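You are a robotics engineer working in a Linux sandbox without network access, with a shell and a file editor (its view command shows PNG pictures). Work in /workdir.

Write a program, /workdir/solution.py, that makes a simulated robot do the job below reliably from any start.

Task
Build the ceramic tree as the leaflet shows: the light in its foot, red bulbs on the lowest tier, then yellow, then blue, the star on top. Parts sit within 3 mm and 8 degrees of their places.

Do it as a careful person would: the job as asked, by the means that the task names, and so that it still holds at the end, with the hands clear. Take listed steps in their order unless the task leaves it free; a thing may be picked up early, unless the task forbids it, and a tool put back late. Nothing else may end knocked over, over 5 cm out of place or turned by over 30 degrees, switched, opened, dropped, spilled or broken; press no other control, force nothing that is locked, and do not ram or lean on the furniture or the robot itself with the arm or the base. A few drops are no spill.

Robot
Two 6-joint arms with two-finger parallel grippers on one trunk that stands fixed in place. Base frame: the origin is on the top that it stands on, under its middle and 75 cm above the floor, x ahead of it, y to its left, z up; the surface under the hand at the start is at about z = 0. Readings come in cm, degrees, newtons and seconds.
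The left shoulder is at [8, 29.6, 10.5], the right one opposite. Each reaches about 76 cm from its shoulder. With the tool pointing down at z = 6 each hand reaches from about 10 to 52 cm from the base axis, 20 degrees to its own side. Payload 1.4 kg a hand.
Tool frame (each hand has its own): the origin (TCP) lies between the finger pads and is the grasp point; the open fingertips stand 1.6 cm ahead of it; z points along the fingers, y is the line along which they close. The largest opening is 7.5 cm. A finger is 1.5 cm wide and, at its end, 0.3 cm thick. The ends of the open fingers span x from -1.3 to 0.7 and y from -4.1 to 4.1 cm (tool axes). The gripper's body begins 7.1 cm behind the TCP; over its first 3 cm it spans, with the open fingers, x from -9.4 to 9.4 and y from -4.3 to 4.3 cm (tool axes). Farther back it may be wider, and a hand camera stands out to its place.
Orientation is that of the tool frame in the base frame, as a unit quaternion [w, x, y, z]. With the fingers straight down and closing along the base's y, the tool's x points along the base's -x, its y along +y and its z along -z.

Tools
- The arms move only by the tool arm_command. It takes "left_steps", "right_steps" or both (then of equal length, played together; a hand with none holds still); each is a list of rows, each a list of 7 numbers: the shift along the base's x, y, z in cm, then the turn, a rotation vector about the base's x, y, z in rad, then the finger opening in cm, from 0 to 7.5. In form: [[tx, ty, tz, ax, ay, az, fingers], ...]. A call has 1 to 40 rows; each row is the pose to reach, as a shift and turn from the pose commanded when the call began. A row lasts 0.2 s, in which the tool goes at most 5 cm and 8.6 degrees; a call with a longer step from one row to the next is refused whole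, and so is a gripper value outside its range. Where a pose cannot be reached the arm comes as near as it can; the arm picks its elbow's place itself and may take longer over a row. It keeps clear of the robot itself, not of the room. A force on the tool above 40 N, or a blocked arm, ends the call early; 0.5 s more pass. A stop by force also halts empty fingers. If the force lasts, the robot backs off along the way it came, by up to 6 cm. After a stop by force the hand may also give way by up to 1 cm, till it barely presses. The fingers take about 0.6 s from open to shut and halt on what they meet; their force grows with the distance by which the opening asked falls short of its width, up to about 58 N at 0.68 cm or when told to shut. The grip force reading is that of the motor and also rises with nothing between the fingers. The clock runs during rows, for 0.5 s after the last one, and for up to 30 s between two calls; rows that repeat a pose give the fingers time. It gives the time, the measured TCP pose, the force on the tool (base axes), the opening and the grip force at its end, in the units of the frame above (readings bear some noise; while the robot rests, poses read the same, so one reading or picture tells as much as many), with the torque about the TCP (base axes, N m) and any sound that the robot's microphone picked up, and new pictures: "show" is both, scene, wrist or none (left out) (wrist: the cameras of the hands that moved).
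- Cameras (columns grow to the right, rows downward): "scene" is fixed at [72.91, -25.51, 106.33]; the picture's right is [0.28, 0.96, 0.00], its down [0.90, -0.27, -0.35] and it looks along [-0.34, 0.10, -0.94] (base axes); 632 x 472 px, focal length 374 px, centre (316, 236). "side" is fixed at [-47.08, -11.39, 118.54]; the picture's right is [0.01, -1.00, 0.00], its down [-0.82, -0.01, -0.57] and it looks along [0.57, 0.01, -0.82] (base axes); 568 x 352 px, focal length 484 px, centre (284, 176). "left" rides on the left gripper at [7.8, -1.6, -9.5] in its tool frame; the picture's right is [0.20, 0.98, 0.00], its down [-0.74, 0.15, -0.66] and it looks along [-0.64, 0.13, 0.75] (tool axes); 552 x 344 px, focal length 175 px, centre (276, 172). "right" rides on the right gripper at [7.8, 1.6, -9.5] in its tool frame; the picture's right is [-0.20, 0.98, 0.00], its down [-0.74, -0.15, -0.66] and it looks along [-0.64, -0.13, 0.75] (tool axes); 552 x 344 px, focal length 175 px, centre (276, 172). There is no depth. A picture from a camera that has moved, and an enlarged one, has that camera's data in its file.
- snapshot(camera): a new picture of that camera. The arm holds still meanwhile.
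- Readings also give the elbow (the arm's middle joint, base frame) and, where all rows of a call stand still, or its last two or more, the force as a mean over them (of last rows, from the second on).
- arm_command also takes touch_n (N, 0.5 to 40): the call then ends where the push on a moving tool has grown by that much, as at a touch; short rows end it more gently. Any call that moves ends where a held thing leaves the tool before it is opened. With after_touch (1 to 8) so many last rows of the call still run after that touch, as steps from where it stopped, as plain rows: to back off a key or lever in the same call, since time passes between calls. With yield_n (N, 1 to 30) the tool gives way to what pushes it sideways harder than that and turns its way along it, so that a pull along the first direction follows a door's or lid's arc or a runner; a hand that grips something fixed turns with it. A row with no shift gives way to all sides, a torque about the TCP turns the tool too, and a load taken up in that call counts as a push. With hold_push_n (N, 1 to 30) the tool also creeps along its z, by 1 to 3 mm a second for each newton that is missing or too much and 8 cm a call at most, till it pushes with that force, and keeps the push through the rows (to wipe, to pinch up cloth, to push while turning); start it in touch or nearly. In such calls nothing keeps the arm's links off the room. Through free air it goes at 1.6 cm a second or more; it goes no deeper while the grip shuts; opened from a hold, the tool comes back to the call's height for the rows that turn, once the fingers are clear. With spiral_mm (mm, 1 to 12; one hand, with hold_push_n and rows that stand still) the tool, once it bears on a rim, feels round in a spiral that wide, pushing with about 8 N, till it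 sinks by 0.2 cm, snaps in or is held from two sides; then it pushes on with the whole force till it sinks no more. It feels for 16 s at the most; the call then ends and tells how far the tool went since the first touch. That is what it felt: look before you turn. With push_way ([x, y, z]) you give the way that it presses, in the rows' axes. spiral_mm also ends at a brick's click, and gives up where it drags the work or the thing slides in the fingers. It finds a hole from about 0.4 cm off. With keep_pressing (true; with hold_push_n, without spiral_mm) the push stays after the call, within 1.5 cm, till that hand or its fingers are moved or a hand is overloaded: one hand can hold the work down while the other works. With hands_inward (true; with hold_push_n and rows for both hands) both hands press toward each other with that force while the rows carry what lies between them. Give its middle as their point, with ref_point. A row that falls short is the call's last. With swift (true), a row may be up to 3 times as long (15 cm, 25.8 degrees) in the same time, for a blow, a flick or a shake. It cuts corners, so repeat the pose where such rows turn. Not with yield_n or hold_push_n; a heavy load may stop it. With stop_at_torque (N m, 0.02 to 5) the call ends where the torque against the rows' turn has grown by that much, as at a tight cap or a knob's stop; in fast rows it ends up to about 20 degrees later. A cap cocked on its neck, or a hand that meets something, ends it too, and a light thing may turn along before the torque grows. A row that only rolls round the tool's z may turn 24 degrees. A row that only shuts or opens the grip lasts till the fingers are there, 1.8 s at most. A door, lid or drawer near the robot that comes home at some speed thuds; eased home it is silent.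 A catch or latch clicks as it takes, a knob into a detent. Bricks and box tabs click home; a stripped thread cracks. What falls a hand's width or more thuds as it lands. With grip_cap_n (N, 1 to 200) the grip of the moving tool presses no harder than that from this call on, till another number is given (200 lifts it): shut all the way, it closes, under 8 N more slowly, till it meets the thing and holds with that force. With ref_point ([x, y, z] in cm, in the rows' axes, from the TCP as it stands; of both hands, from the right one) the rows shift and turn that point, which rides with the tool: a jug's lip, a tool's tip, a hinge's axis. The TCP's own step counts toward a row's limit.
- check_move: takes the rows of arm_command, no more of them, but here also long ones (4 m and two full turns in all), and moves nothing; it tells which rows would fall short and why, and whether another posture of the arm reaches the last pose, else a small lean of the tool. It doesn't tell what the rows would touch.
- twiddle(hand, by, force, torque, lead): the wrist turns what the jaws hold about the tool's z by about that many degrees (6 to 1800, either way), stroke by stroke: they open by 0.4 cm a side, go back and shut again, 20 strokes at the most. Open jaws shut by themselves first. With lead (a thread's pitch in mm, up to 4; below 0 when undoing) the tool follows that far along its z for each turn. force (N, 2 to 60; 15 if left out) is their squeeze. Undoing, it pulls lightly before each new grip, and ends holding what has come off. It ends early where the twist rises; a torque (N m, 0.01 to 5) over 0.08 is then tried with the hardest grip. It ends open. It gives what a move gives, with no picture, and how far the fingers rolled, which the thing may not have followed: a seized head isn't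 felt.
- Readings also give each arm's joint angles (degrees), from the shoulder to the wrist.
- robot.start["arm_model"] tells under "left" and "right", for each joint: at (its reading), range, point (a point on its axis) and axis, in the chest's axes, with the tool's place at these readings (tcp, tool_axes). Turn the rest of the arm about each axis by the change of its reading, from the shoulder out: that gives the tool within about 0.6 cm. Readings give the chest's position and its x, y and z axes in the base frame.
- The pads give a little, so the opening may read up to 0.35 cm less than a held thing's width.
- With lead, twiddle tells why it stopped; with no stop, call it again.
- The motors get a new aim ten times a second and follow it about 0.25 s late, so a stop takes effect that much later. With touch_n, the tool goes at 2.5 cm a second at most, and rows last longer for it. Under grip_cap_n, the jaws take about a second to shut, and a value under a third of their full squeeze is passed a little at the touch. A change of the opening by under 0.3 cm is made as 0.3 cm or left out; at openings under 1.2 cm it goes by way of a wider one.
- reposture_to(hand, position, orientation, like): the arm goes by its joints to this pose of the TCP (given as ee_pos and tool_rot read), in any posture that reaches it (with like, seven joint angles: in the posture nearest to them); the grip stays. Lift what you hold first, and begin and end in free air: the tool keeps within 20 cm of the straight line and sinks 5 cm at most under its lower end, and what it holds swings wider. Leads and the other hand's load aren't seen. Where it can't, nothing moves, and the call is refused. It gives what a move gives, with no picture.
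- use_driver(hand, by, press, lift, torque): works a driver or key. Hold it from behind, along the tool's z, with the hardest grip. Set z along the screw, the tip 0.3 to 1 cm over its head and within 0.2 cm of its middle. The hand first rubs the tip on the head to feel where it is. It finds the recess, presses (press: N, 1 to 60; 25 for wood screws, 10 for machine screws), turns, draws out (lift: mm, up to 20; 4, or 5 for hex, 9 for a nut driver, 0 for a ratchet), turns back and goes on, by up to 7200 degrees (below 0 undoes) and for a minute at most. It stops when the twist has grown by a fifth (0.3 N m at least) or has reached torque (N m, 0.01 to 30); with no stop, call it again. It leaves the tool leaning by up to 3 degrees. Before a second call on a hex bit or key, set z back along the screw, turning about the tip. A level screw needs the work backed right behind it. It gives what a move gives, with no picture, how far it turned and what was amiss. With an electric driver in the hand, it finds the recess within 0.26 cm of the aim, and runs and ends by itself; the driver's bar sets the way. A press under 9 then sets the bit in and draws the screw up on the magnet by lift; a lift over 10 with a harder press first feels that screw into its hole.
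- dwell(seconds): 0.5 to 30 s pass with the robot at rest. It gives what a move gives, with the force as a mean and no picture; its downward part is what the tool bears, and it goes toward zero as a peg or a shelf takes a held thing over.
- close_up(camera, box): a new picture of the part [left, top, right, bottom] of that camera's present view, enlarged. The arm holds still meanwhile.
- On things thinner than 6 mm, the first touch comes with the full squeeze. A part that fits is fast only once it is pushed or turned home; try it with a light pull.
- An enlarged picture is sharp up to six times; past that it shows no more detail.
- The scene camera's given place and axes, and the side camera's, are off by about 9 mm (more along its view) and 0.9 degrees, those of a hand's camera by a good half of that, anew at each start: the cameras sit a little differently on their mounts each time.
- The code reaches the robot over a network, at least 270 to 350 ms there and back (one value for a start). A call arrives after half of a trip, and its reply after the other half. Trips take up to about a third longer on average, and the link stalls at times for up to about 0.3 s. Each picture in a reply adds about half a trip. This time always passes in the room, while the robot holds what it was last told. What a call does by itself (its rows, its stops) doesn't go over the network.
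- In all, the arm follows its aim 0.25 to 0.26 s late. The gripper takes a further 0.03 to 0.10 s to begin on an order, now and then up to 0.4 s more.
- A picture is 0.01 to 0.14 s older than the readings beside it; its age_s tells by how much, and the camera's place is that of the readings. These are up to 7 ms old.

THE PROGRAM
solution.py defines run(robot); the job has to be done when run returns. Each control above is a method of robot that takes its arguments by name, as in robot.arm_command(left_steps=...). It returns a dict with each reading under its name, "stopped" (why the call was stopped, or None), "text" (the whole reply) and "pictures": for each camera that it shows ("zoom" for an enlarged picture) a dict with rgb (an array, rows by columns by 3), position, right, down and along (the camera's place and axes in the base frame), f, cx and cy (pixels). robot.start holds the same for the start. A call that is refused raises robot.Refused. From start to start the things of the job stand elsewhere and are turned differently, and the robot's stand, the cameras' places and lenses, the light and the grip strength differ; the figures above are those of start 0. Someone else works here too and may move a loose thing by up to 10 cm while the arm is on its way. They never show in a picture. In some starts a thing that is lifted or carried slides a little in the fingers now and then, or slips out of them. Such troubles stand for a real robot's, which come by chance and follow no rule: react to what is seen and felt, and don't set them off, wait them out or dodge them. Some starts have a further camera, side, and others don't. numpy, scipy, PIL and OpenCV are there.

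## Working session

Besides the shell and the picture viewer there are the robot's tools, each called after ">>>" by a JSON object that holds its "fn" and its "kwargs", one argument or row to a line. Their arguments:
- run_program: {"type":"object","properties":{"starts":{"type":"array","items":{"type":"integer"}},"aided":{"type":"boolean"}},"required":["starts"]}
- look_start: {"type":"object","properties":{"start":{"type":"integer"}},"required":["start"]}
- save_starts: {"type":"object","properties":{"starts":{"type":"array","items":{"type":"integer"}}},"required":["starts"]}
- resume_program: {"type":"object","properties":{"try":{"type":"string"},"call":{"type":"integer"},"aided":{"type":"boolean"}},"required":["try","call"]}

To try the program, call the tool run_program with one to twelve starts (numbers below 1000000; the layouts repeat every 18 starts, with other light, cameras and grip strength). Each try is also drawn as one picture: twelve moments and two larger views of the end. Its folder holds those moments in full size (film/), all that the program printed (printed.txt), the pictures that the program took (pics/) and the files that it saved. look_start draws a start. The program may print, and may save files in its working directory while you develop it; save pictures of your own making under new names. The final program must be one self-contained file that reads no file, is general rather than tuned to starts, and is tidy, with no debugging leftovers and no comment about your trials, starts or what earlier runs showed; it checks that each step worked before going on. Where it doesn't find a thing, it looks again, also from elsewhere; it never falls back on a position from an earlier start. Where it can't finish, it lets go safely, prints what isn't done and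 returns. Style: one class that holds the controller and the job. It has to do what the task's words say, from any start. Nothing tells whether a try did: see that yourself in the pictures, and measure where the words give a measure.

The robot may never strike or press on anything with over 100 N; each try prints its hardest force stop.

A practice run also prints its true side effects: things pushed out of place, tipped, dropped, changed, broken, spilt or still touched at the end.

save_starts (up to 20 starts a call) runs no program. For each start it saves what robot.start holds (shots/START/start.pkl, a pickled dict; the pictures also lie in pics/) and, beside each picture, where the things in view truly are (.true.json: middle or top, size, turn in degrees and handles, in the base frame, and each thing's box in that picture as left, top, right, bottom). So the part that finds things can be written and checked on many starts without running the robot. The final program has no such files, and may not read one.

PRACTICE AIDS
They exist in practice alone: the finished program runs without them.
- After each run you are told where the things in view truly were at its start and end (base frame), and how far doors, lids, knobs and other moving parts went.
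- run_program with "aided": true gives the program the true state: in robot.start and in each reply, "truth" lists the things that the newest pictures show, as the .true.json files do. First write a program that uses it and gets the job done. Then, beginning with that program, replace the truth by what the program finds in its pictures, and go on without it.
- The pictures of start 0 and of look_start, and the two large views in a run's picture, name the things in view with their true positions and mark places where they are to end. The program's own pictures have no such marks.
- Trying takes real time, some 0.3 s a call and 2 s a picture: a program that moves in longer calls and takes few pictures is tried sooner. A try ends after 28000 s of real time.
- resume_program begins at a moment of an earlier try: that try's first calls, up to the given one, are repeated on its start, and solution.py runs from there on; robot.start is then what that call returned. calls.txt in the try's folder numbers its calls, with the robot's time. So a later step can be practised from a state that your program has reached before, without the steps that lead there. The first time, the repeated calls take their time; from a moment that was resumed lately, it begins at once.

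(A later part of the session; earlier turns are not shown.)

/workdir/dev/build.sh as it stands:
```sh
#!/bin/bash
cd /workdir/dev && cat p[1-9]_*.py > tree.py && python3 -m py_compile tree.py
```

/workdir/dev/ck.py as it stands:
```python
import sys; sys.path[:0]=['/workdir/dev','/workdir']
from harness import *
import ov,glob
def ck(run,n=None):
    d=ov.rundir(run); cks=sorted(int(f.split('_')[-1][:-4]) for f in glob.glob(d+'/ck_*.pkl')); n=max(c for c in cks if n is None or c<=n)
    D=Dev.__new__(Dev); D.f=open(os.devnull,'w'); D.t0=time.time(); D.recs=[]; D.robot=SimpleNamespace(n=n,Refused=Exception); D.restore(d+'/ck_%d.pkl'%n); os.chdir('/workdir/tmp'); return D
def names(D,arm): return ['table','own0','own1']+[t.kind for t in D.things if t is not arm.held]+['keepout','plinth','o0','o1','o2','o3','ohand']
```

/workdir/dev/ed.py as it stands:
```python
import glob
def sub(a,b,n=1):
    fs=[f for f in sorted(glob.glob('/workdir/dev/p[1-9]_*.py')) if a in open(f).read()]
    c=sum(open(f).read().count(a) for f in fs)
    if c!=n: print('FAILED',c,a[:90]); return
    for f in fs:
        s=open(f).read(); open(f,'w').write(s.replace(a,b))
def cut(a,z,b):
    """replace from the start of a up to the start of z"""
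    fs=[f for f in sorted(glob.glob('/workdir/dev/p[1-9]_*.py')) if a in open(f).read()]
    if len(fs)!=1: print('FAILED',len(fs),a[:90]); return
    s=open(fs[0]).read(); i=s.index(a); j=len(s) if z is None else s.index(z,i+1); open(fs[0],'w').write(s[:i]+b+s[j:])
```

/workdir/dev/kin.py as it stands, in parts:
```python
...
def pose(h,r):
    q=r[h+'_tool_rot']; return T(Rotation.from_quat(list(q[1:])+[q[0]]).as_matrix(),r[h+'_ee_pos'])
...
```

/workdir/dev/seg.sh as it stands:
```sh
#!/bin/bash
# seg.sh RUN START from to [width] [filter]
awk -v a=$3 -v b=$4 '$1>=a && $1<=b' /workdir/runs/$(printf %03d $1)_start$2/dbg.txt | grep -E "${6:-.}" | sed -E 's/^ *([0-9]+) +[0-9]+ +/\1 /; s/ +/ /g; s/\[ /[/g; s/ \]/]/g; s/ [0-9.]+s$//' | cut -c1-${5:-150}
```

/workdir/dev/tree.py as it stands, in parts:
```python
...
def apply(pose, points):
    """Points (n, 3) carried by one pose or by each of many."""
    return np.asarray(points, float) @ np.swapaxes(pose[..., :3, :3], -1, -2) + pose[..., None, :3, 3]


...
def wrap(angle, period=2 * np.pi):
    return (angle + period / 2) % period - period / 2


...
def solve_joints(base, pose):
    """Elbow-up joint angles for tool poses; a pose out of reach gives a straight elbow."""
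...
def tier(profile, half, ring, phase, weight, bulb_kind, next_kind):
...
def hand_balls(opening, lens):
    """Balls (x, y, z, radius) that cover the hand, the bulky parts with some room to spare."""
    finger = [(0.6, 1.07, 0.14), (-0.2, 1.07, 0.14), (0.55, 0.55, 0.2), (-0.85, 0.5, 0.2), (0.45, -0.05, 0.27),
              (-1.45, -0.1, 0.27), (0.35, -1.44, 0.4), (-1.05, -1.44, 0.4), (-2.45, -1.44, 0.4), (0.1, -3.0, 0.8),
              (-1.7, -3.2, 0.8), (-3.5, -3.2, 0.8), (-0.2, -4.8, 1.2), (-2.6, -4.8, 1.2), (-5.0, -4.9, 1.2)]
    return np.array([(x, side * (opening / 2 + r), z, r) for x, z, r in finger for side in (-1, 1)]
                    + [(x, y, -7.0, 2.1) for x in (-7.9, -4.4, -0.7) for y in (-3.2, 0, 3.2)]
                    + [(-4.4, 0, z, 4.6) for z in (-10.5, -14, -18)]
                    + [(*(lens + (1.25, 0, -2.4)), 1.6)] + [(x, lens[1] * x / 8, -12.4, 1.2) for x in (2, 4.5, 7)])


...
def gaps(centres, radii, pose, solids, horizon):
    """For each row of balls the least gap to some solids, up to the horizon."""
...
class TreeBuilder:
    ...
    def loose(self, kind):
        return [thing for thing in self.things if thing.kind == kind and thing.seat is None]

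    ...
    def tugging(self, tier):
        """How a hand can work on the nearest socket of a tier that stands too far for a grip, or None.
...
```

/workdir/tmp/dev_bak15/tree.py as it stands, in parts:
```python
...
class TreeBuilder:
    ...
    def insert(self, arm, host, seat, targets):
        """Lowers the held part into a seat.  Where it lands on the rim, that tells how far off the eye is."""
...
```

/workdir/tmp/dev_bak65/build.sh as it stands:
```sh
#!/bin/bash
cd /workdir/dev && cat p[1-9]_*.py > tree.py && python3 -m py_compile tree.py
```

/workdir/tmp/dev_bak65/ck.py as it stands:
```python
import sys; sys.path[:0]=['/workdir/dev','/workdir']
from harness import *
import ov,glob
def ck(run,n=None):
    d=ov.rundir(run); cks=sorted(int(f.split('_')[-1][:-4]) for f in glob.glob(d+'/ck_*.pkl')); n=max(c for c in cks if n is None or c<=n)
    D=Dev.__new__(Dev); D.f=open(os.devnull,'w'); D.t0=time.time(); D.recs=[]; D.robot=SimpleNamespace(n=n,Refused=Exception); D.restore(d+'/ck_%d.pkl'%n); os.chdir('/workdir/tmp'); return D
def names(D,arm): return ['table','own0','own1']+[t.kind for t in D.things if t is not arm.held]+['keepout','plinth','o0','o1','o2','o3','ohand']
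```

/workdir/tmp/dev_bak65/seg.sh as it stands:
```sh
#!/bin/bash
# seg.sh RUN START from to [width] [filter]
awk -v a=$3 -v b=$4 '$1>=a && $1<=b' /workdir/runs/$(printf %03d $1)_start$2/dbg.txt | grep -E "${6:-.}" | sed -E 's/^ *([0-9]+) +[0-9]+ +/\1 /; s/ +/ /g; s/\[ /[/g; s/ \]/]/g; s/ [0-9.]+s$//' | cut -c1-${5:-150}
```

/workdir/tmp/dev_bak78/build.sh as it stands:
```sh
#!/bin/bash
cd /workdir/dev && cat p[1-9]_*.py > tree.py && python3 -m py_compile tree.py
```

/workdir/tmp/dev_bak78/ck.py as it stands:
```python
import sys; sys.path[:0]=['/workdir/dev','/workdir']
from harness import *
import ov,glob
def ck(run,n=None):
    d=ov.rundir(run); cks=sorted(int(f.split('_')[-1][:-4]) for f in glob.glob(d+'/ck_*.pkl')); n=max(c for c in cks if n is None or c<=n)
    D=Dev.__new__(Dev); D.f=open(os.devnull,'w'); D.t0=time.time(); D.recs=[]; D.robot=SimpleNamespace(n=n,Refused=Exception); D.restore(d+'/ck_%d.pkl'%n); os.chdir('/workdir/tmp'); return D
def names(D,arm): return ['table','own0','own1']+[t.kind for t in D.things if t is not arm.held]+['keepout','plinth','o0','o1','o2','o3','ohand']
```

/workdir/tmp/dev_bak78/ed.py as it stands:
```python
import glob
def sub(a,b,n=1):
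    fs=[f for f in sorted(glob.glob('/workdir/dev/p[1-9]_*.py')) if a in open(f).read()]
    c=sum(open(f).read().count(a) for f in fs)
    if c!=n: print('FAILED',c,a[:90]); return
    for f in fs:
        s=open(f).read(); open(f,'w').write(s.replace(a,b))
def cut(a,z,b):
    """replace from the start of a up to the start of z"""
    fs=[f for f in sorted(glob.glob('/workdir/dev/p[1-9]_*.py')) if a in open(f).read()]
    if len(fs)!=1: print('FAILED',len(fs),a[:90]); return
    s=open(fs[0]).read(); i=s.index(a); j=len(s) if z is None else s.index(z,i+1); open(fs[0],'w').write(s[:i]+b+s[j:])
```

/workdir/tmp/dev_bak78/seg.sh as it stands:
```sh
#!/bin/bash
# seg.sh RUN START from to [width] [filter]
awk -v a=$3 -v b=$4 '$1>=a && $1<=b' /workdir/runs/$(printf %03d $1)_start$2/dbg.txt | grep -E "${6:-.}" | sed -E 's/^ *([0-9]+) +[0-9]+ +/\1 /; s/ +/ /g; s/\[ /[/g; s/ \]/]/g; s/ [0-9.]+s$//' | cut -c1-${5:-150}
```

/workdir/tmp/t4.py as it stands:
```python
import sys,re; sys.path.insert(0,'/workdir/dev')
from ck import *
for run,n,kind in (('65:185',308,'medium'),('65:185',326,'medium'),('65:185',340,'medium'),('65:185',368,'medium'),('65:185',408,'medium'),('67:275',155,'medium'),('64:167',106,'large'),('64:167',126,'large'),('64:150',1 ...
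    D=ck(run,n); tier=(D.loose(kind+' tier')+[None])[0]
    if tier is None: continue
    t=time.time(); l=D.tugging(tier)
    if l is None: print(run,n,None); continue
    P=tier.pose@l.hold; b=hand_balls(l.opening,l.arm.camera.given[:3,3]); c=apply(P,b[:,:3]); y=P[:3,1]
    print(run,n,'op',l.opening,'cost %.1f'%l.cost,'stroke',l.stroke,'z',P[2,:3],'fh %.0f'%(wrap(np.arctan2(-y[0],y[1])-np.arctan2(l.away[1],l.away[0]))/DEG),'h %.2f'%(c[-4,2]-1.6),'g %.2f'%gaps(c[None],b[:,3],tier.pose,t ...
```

View /workdir/tmp/m.png

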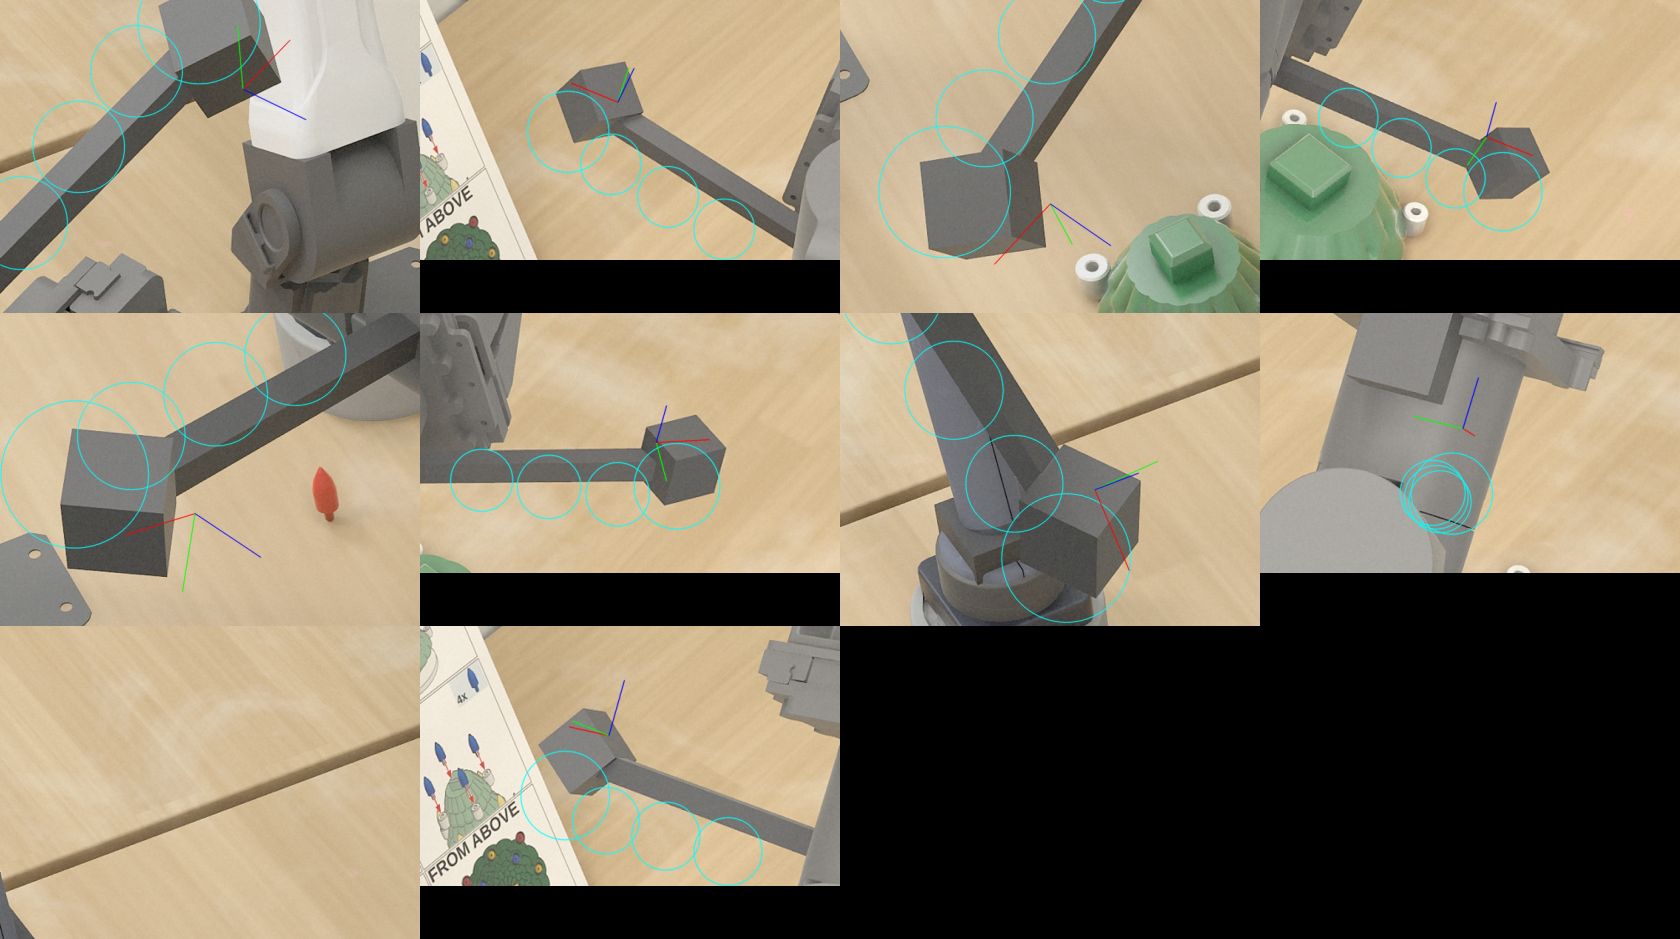

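```bash
cd /workdir/dev; export OMP_NUM_THREADS=1; python3 - <<'E'
from ed import *
sub("+ [(*(lens + (1.25, 0, -2.4)), 1.6)] + [(x, lens[1] * x / 8, -12.4, 1.2) for x in (2, 4.5, 7)])",
    "+ [(*(lens * (1, 1.1, 1) + (1, 0, -1.3)), 1.7)] + [(x, lens[1] * x / 8, -11.5, 1.1) for x in (2, 4.5, 7)])")
E
bash build.sh; cd ..; ls runs/078_start294/ck_* runs/078_start312/ck_* | sed 's/.*start//' | tr '\n' ' '; grep -n "PLAN tug" runs/078_start294/dbg.txt runs/078_start312/dbg.txt runs/078_start419/dbg.txt runs/078_start437/dbg.txt| cut -c1-170; sed -i 's/c\[-4,2\]-1.6/c[-4,2]-1.7/' tmp/t4.py; python3 tmp/t4.py
```

```text
294/ck_113.pkl 294/ck_129.pkl 294/ck_132.pkl 294/ck_144.pkl 294/ck_147.pkl 294/ck_150.pkl 294/ck_162.pkl 294/ck_166.pkl 294/ck_176.pkl 294/ck_194.pkl 294/ck_198.pkl 294/ck_213.pkl 294/ck_215.pkl 294/ck_221.pkl 294/ck_237.pkl 294/ck_241.pkl 294/ck_242.pkl 294/ck_36.pkl 294/ck_63.pkl 294/ck_86.pkl 312/ck_108.pkl 312/ck_121.pkl 312/ck_124.pkl 312/ck_136.pkl 312/ck_140.pkl 312/ck_157.pkl 312/ck_160.pkl 312/ck_173.pkl 312/ck_177.pkl 312/ck_194.pkl 312/ck_197.pkl 312/ck_228.pkl 312/ck_253.pkl 312/ck_278.pkl 312/ck_295.pkl 312/ck_320.pkl 312/ck_338.pkl 312/ck_364.pkl 312/ck_37.pkl 312/ck_386.pkl 312/ck_407.pkl 312/ck_432.pkl 312/ck_459.pkl 312/ck_496.pkl 312/ck_517.pkl 312/ck_534.pkl 312/ck_555.pkl 312/ck_577.pkl 312/ck_598.pkl 312/ck_60.pkl 312/ck_627.pkl 312/ck_648.pkl 312/ck_675.pkl 312/ck_89.pkl runs/078_start294/dbg.txt:129: 113   223 PLAN tug large tier [79.11 -9.82 -0.02] 0.0 [-4.44  6.84  0.  ] cost -11.1
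runs/078_start294/dbg.txt:150: 132   269 PLAN tug large tier [79.12 -7.23 -0.  ] 2.4 [-13.55  -4.28  -0.  ] cost -0.6
runs/078_start294/dbg.txt:164: 144   308 PLAN tug large tier [79.06 -7.26  0.  ] 2.4 [-13.48  -4.26  -0.  ] cost -0.7
runs/078_start294/dbg.txt:174: 150   326 PLAN tug large tier [80.49 -6.42 -0.  ] 2.4 [-15.    -4.82  -0.  ] cost 5.7
runs/078_start294/dbg.txt:191: 166   363 PLAN tug large tier [81.47 -6.04 -0.  ] 0.0 [-3.22  4.57  0.  ] cost -10.4
runs/078_start294/dbg.txt:202: 176   381 PLAN tug large tier [81.44 -6.06  0.  ] 0.0 [-3.22  4.57  0.  ] cost -10.4
runs/078_start294/dbg.txt:224: 198   420 PLAN tug large tier [81.32 -4.97 -0.  ] 2.4 [-14.49  -4.89  -0.  ] cost 6.2
runs/078_start294/dbg.txt:240: 213   452 PLAN tug large tier [81.27 -4.97  0.  ] 2.4 [-14.45  -4.87  -0.  ] cost 5.8
runs/078_start294/dbg.txt:249: 221   470 PLAN tug large tier [82.33 -5.   -0.  ] 2.4 [-17.03  -5.66  -0.  ] cost 12.6
runs/078_start312/dbg.txt:121: 108   216 PLAN tug large tier [78.88 -9.85 -0.02] 0.0 [-4.44  6.86  0.  ] cost -11.1
runs/078_start312/dbg.txt:139: 124   259 PLAN tug large tier [78.89 -7.33 -0.  ] 2.4 [-13.47  -4.22  -0.  ] cost -0.8
runs/078_start312/dbg.txt:158: 140   305 PLAN tug large tier [80.14 -6.33 -0.  ] 2.4 [-14.86  -4.77  -0.  ] cost 5.1
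runs/078_start312/dbg.txt:180: 160   355 PLAN tug large tier [77.95 -6.35 -0.  ] 0.0 [-4.06  5.66  0.  ] cost -11.3
runs/078_start312/dbg.txt:198: 177   393 PLAN tug large tier [77.63 -4.34 -0.  ] 2.4 [-7.83 -2.82 -0.  ] cost -0.7
runs/078_start419/dbg.txt:118: 105   211 PLAN tug large tier [ 79.27 -15.41   0.  ] 0.0 [-0.85 -8.17 -0.  ] cost -11.1
runs/078_start419/dbg.txt:139: 124   252 PLAN tug large tier [ 80.25 -17.11  -0.  ] 0.0 [-0.72 -5.54 -0.  ] cost -11.4
runs/078_start419/dbg.txt:163: 146   312 PLAN tug large tier [ 80.63 -18.04  -0.  ] 2.4 [-8.6  -1.39 -0.  ] cost -2.0
runs/078_start419/dbg.txt:182: 162   375 PLAN tug large tier [ 73.27 -18.35  -0.  ] 2.4 [-5.03 -0.88 -0.  ] cost -10.0
runs/078_start419/dbg.txt:364: 320   750 PLAN tug medium tier [80.02 11.12 -0.  ] 0.0 [-2.97 -4.76 -0.  ] cost -10.0
runs/078_start419/dbg.txt:382: 336   786 PLAN tug medium tier [80.41 10.1  -0.  ] 2.4 [-8.76  2.38 -0.  ] cost 18.7
runs/078_start419/dbg.txt:400: 353   837 PLAN tug medium tier [72.76 10.86 -0.  ] 0.0 [-2.96 -4.46 -0.  ] cost -12.0
runs/078_start419/dbg.txt:422: 372   887 PLAN tug medium tier [72.83  9.41 -0.  ] 2.4 [-6.91  2.16 -0.  ] cost 0.5
runs/078_start419/dbg.txt:439: 389   942 PLAN tug medium tier [68.75 10.09  0.  ] 2.4 [-4.76  1.53 -0.  ] cost -5.6
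runs/078_start437/dbg.txt:113: 101   193 PLAN tug large tier [ 79.21 -16.09   0.  ] 0.0 [-0.9  -8.17 -0.  ] cost -11.1
runs/078_start437/dbg.txt:135: 120   236 PLAN tug large tier [ 80.05 -17.52  -0.  ] 0.0 [-0.79 -5.99 -0.  ] cost -11.3
runs/078_start437/dbg.txt:168: 151   305 PLAN tug large tier [ 80.46 -18.75  -0.  ] 2.4 [-8.53 -1.33 -0.  ] cost -1.8
runs/078_start437/dbg.txt:193: 173   376 PLAN tug large tier [ 73.45 -19.71  -0.  ] 2.4 [-5.18 -0.82 -0.  ] cost -8.3
runs/078_start437/dbg.txt:374: 330   731 PLAN tug medium tier [80.09 10.82  0.  ] 0.0 [-2.94 -4.71 -0.  ] cost -10.0
runs/078_start437/dbg.txt:394: 347   771 PLAN tug medium tier [80.42  9.32 -0.  ] 2.4 [-8.81  2.47 -0.  ] cost 14.9
runs/078_start437/dbg.txt:413: 364   817 PLAN tug medium tier [73.68 12.34 -0.  ] 2.4 [-7.69  2.03 -0.  ] cost -3.6
65:185 308 op 0.0 cost -9.8 stroke [-2.94 -4.72 -0.  ] z [-0.62 -0.62 -0.48] fh 56 h 0.52 g 0.93 36.09634109324186 0.1s
65:185 326 op 2.4 cost 15.4 stroke [-8.62  2.44 -0.  ] z [-0.71 -0.47 -0.53] fh 27 h 0.67 g 0.12 34.37746770784939 0.3s
65:185 340 op 2.4 cost 17.6 stroke [-7.46  2.15 -0.  ] z [-0.69 -0.53 -0.48] fh 28 h 0.40 g 0.27 41.82591904455009 0.2s
65:185 368 op 2.4 cost 22.5 stroke [-8.17  2.43 -0.  ] z [-0.67 -0.58 -0.46] fh 37 h 0.50 g 0.35 34.37746770784939 0.1s
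65:185 408 op 2.4 cost 30.2 stroke [-8.63  2.62 -0.  ] z [-0.64 -0.64 -0.44] fh 39 h 0.63 g 0.55 28.074931961410336 0.1s
64:167 106 op 0.0 cost -10.8 stroke [-0.91 -8.14 -0.  ] z [-0.59 -0.52 -0.62] fh 43 h 0.37 g 0.98 41.25296124941927 0.5s
64:167 126 op 2.4 cost -0.7 stroke [-7.26 -1.21 -0.  ] z [-0.76  0.2  -0.62] fh -32 h 0.48 g 0.33 30.36676314193363 1.0s
64:150 117 op 0.0 cost -11.0 stroke [-4.52  6.83  0.  ] z [-0.67  0.52 -0.53] fh -30 h 0.45 g 0.98 40.10704565915762 0.3s
64:150 142 op 0.0 cost -11.1 stroke [-3.36  4.85  0.  ] z [-0.69  0.46 -0.55] fh -28 h 0.47 g 0.68 39.5340878640268 0.4s
64:150 161 op 2.4 cost 1.3 stroke [-12.3  -4.1  -0. ] z [-0.76  0.26 -0.59] fh -19 h 0.38 g 0.01 30.939720937064457 0.9s
```

```bash
cd /workdir; export OMP_NUM_THREADS=1; cat > tmp/t7.py <<'E'
import sys,re; sys.path.insert(0,'/workdir/dev')
from ck import *
for run,n,kind in [('78:294',n,'large') for n in (132,144,150,198,213,221)]+[('78:312',n,'large') for n in (124,140,177)]:
    D=ck(run,n); tier=(D.loose(kind+' tier')+[None])[0]
    if tier is None: continue
    t=time.time(); l=D.tugging(tier)
    if l is None: print(run,n,None); continue
    P=tier.pose@l.hold; b=hand_balls(l.opening,l.arm.camera.given[:3,3]); c=apply(P,b[:,:3]); y=P[:3,1]
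    print(run,n,l.arm.name,'op',l.opening,'cost %.1f'%l.cost,'stroke',l.stroke,'z',P[2,:3],'fh %.0f'%(wrap(np.arctan2(-y[0],y[1])-np.arctan2(l.away[1],l.away[0]))/DEG),'h %.2f'%(c[-4,2]-1.7),'g %.2f'%gaps(c[None],b[:,3],tier.pose,tier.solids[:1],3)[0],(solve_joints(l.arm.base,P)/DEG).round(0),'%.1fs'%(time.time()-t))
E
python3 tmp/t7.py; bash dev/seg.sh 78 294 132 150 200
```

```text
78:294 132 right op 2.4 cost 3.9 stroke [-10.84  -3.43  -0.  ] z [-0.73  0.36 -0.57] fh -16 h 0.65 g 0.16 [13. 68. 38. 20. -4. 24.] 1.1s
78:294 144 right op 2.4 cost 3.7 stroke [-10.78  -3.41  -0.  ] z [-0.76  0.26 -0.59] fh -19 h 0.39 g -0.05 [15. 70. 33. 24.  4. 22.] 1.0s
78:294 150 right op 2.4 cost 9.4 stroke [-13.5   -4.34  -0.  ] z [-0.72  0.42 -0.55] fh -25 h 0.64 g 0.08 [14. 73. 29. 22.  3. 32.] 0.4s
78:294 198 right op 2.4 cost 10.1 stroke [-16.1   -5.43  -0.  ] z [-0.69  0.53 -0.48] fh -28 h 0.40 g 0.32 [15. 70. 39. 10.  4. 39.] 0.3s
78:294 213 right op 2.4 cost 10.0 stroke [-16.05  -5.42  -0.  ] z [-0.69  0.53 -0.48] fh -28 h 0.40 g 0.32 [15. 70. 40. 10.  4. 39.] 0.2s
78:294 221 right op 2.4 cost 15.5 stroke [-17.03  -5.66  -0.  ] z [-0.67  0.58 -0.46] fh -30 h 0.50 g 0.31 [14. 75. 31. 12.  3. 43.] 0.1s
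78:312 124 right op 2.4 cost 3.9 stroke [-9.43 -2.95 -0.  ] z [-0.76  0.26 -0.59] fh -11 h 0.38 g 0.04 [13. 71. 30. 26. -3. 16.] 1.0s
78:312 140 right op 2.4 cost 7.5 stroke [-13.37  -4.3   -0.  ] z [-0.72  0.42 -0.55] fh -25 h 0.66 g 0.09 [14. 71. 32. 20.  4. 32.] 0.5s
78:312 177 right op 2.4 cost 1.9 stroke [-7.83 -2.82 -0.  ] z [-0.76  0.26 -0.59] fh -4 h 0.38 g 0.21 [ 15.  71.  30.  26. -10.  11.] 1.0s
132 pic scene f1315 medium:0.89/0 yellow:1.00/0 large:0.84/0 0.1s +large[79.1 -7.2 -0.]
132 PLAN tug large tier [79.12 -7.23 -0.] 2.4 [-13.55 -4.28 -0.] cost -0.6
133 route right [69. -13. 5.9] [14. 52. 58. 17. -14. -38.] miss [0.11 -0.15 0.9]
134 pic right f174 large:0.73/1 medium:0.71/2 blue:1.00/1 yellow:1.00/0
135 route right [68.9 -12.9 4.6] [14. 53. 59. 16. -14. -37.] miss [-0.01 -0.05 -0.35]
136 pic right f174 large:0.71/1 medium:0.71/1 blue:1.00/0 yellow:0.95/0
137 slide [0.28 0.13 -0.15] miss [-0.01 -0.01 -0.14] F [-4. -2. 0.] w 2.41
138 slide [1.44 0.46 -1.86] miss [0.04 0.08 0.12] F [-5. -0. -0.] w 2.41
139 pic right f647 !large:0.53/4 !large:0.55/2 large:0.53/4
140 tug [2.54 0.71 -1.8] miss [1.3 0.3 4.85] F [-5. -1. 5.] w 2.41
141 grip -> 0.0 44.8
142 release -> 2.38 [0.63 -0.29 1.85]
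143 TEXT stopped in row 2 (right hand): the arm was blocked (hand on something outside); the commanded pose is now the measured one
143 MISHAP advance RuntimeError the right arm was stopped: stopped in row 2 (right hand): the arm was blocked (hand on something outside); the commanded pose is now the measured one
144 slide [0. 0. 1.33] miss [0.51 0.12 3.86] F [0. -0. 0.] w 2.41
144 PLAN tug large tier [79.06 -7.26 0.] 2.4 [-13.48 -4.26 -0.] cost -0.7
145 route right [68.5 -12.8 2.6] [14. 55. 58. 18. -15. -38.] miss [-0.35 0.08 -2.35]
146 SWAY 0.34 deg 0.14 cm
146 pic right f174 !large:0.17/0 !large:0.19/4 !large:0.17/0 !medium:0.20/0 !blue:0.11/0 !yellow:0.32/3 0.2s -blue[57.3 8.8 0.]
146 MISHAP advance RuntimeError the large tier is not where it was
147 slide [-0. 0. 4.] miss [-0.3 -0.03 -0.36] F [-3. -1. -0.] w 2.41
147 SEARCH large tier
148 pic right f174 medium:0.62/0 yellow:0.74/0
149 route right [26. -46.7 40.4] [-39. -25. 74. 65. 1. 0.] miss [0.08 0.16 0.43]
150 pic scene f1315 medium:0.83/0 yellow:1.00/0 large:0.82/1 0.1s +large[80.5 -6.4 -0.]
150 PLAN tug large tier [80.49 -6.42 -0.] 2.4 [-15. -4.82 -0.] cost 5.7
```

```bash
cd /workdir; cat dev/p3_filter.py; grep -n "def slack" -A12 dev/p1_geom.py dev/p2_things.py;  grep -n "def spread_of" -A8 dev/p1_geom.py
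```

```text
# ---------------------------------------------------------------- the builder

SLOTS = 56
LEG = 6.0
HANDY_REACH = 62.0
PATIENCE = 36
ANYWHERE = 40.0
TILTS = np.arange(-135, 136, 7.5) * DEG
SKEWS = np.array([0, -20, 20, -40, 40]) * DEG
JOINT_OFFSET = np.array([1.2, 1.5, 1.5, 3.0, 1.5, 3.0]) * DEG
JOINT_PLAY, DRIFT = 0.12 * DEG, 0.06 * DEG
BASE_LEAN, BASE_OFFSET = turn(1, -0.8 * DEG), (0.3 * DEG, 0.5 * DEG, 0.0, 0.6, 0.6, 0.3)
GROUND = np.array([(x, y, 1.0) for x in range(-8, 86, 4) for y in range(-72, 73, 4)])


def spread_of(tilt, yaw, across, along):
    """The covariance of a twist from deviations in degrees and cm, about and along x, y and z."""
    return np.diag([tilt * DEG, tilt * DEG, yaw * DEG, across, across, along]) ** 2


def slack(part, tilt, slide):
    """The covariance of a part that may have pivoted and slid between the fingers."""
    carry = adjoint(shift(z=part.grip + 0.4))
    return carry @ spread_of(tilt, tilt / 2 if part.period else 0.1, slide, slide) @ carry.T


def cheapest(legs):
    return min((leg for leg in legs if leg and np.isfinite(leg.cost)), key=lambda leg: leg.cost, default=None)


def picture_pose(picture):
    pose = shift(*picture['position'])
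    pose[:3, :3] = Rotation.from_matrix(np.c_[picture['right'], picture['down'], picture['along']]).as_matrix()
    return pose


def reading_pose(reply, name):
    pose = shift(*reply[name + '_ee_pos'])
    pose[:3, :3] = Rotation.from_quat(np.roll(reply[name + '_tool_rot'], -1)).as_matrix()
    return pose


class TreeBuilder:
    """Keeps an estimate of the scene, steers the arms by it and does the job.

    A step that goes wrong raises RuntimeError; the job then recovers and plans anew.
    """

    def __init__(self, robot):
        self.robot = robot
        self.spread = np.zeros((6 * SLOTS, 6 * SLOTS))
        self.arms, self.cameras, self.things = [], [], []
        self.dice = np.random.default_rng(0)
        self.places, self.last_loss, self.missed = [(6.0, -30.0), (6.0, 30.0)], (30.0, 0.0), None
        for name, side in (('left', 1), ('right', -1)):
            self.add_arm(name, side)
        for name, picture in robot.start['pictures'].items():
            arm = next((arm for arm in self.arms if arm.name == name), None)
            given = inverse(reading_pose(robot.start, name)) @ picture_pose(picture) if arm else picture_pose(picture)
            camera = self.add(self.cameras, given, spread_of(0.4, 0.4, 0.4, 0.8) * (1 if arm else 5), arm,
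                              name=name, given=given.copy(), picture=picture, gains=white_balance(picture['rgb']))
            if arm:
                arm.camera = camera
                self.read_picture(arm, picture)

    # ------------------------------------------------------------ the estimate

    def add(self, group, pose, spread, parent=None, **traits):
        """Takes a body into the filter; its pose is told in its parent's frame."""
        taken = {body.slot + k for body in self.arms + self.cameras + self.things for k in range(body.own.shape[1])}
        slot = min(set(range(6 * SLOTS)) - taken)
        body = SimpleNamespace(identity=object(), slot=slot, pose=pose, parent=parent, own=np.eye(6, len(spread)),
                               **traits)
        self.spread[self.span(body)] = self.spread[:, self.span(body)] = 0
        self.loosen(body, spread)
        group.append(body)
        return body

    def add_arm(self, name, side):
        """An arm's errors are lasting and passing ones of its joints, and those of its base's pose."""
        mount = shift(6.0, 30.0 * side)
        reading = solve_joints(mount, reading_pose(self.robot.start, name))
        spread = np.diag(np.r_[JOINT_OFFSET, [JOINT_PLAY] * 6, BASE_OFFSET] ** 2)
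        arm = self.add(self.arms, None, spread, name=name, mount=mount, errors=np.zeros(18), reading=reading,
                       command=reading.copy(), rest=reading, sag=np.zeros(6), lead=0.0, barred=[], held=None,
                       opening=7.5, sums=np.eye(6, 7) * (0, 0, 0, 0.1, 0.1, 0.1, 0))
        self.read(arm, self.robot.start)

    def add_thing(self, kind, part, pose, spread):
        return self.add(self.things, pose, spread, kind=kind, model=part, solids=part.solids, seat=None, sightings=0,
                        failures=0, tries=[])

    def forget(self, thing):
        for guest in self.guests(thing):
            self.forget(guest)
        self.things.remove(thing)

    def lose(self, thing):
        """Forgets a part that has gone, but for the place from which to seek it."""
        self.last_loss = self.world(thing)[:2, 3]
        self.forget(thing)

    def guests(self, host):
        return [thing for thing in self.things if thing.parent is host]

    def root(self, thing):
        """The thing at the bottom of a stack."""
        return self.root(thing.parent) if thing.parent in self.things else thing

    def one(self, kind):
        """The best known thing of a kind, or None."""
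        return max((thing for thing in self.things if thing.kind == kind), default=None,
                   key=lambda thing: (thing.seat is not None, len(self.guests(thing)), thing.sightings))

    @staticmethod
    def span(body):
        return slice(body.slot, body.slot + body.own.shape[1])

    def world(self, body):
        return np.eye(4) if body is None else self.world(body.parent) @ body.pose

    def rates(self, body):
        """How a body's pose, in its own frame, depends on the filter's errors."""
        if body is None:
            return np.zeros((6, 6 * SLOTS))
        rates = adjoint(inverse(body.pose)) @ self.rates(body.parent)
        rates[:, self.span(body)] += body.own
        return rates

    def relation(self, frame, body):
        """A body's pose in another's frame, with its rates and its covariance."""
        pose = inverse(self.world(frame)) @ self.world(body)
        rates = self.rates(body) - adjoint(inverse(pose)) @ self.rates(frame)
        return pose, rates, rates @ self.spread @ rates.T

    def loosen(self, body, spread):
        self.spread[self.span(body), self.span(body)] += spread

    def nudge(self, body, twist):
        """Moves a body's estimate; its errors turn along with its frame."""
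        step = motion(twist)
        body.pose = body.pose @ step
        back = np.kron(np.eye(2), step[:3, :3].T)
        self.spread[self.span(body)] = back @ self.spread[self.span(body)]
        self.spread[:, self.span(body)] = self.spread[:, self.span(body)] @ back.T

    def absorb(self, rates, spread, change, information):
        """The Kalman step, from the change that a picture has made to one relative pose."""
        cross = self.spread @ rates.T
        step = cross @ np.linalg.solve(spread, change)
        self.spread -= cross @ np.linalg.solve(np.eye(6) + information @ spread, information) @ cross.T
        self.spread = (self.spread + self.spread.T) / 2
        for arm in self.arms:
            arm.errors += step[self.span(arm)]
            self.refresh(arm)
        for body in self.cameras + self.things:
            self.nudge(body, step[self.span(body)])

    def rehome(self, thing, parent, pose, kept, spread):
        """Hands a thing over to a new parent at a new pose; the kept projection of its error stays."""
        rates = kept @ self.relation(parent, thing)[1]
        self.spread[self.span(thing)] = rates @ self.spread
        self.spread[:, self.span(thing)] = self.spread @ rates.T
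        thing.parent, thing.pose = parent, pose
        self.loosen(thing, spread)

    def take_over(self, arm, thing):
        """Makes a part that the fingers have closed on, and so centred, a part of the hand."""
        pose = self.relation(arm, thing)[0]
        pose[1, 3] -= apply(pose, [Z * thing.model.grip])[0, 1]
        self.rehome(thing, arm, pose, np.eye(6), slack(thing.model, 3, 0.07))
        arm.held = thing

    def hand_over(self, thing, host, seat):
        """Takes a part that was let go of to be near its seat."""
        self.rehome(thing, host, seat, np.zeros((6, 6)), spread_of(3, 3 if thing.model.period else 0.1, 0.15, 0.3))

    def measure(self, frame, body, offset, noise):
        """Takes in that a body lies by a twist off its estimate in another's frame, true to within some noise."""
        _, rates, spread = self.relation(frame, body)
        self.absorb(rates, spread, spread @ np.linalg.solve(spread + noise, offset), np.linalg.inv(noise))

    def doubt(self, frame, body):
        """How well a body's place in another's frame is known, in cm."""
        return np.sqrt(np.trace(self.relation(frame, body)[2][3:, 3:]))

    def refresh(self, arm):
        arm.joints = arm.reading + arm.errors[:6] + arm.errors[6:12]
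        arm.base = arm.mount @ BASE_LEAN @ motion(arm.errors[12:])
        arm.frames = links(arm.base, arm.joints)
        arm.pose = arm.frames[6]
        axes = np.array([sign * frame[:3, axis] for frame, (axis, sign) in zip(arm.frames, JOINT_AXES)])
        screws = np.c_[axes, np.cross(arm.frames[:6, :3, 3], axes)].T
        arm.own = adjoint(inverse(arm.pose)) @ np.c_[screws, screws, adjoint(arm.base)]

    def track(self, arm, pose):
        """Takes in a reading of the tool; the farther a joint has moved, the less its error is known."""
        reading = solve_joints(arm.mount, pose)
        moved = abs(reading - arm.reading)
        kept = np.r_[np.ones(6), np.exp(-(moved + 0.2 * moved.max()) / (4 * DEG)), np.ones(6)]
        self.spread[self.span(arm)] *= kept[:, None]
        self.spread[:, self.span(arm)] *= kept
        self.loosen(arm, np.diag((1 - kept ** 2) * JOINT_PLAY ** 2 + (np.arange(18) < 6) * moved.max() * DRIFT ** 2))
        arm.reading, arm.errors = reading, arm.errors * kept
        self.refresh(arm)

    def read(self, arm, reply):
        arm.told, arm.width = reading_pose(reply, arm.name), reply[arm.name + '_grip_width']
        arm.solids, arm.push = fingers(max(arm.width, 0.0)) + GRIPPER, reply[arm.name + '_contact_force'][2]
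        self.track(arm, arm.told)

    def read_picture(self, arm, picture):
        """Takes in a hand camera's place, which is steadier than the tool's reading but off by a constant shift."""
        seen, rows = picture_pose(picture), np.c_[arm.told[:3, :3], np.eye(3)]
        arm.sums += rows.T @ np.c_[rows, seen[:3, 3] - arm.told[:3, 3]]
        arm.camera.given[:3, 3], arm.offset = np.linalg.solve(arm.sums[:, :6], arm.sums[:, 6]).reshape(2, 3)
        self.track(arm, shift(*-arm.offset) @ seen @ inverse(arm.camera.given))
```

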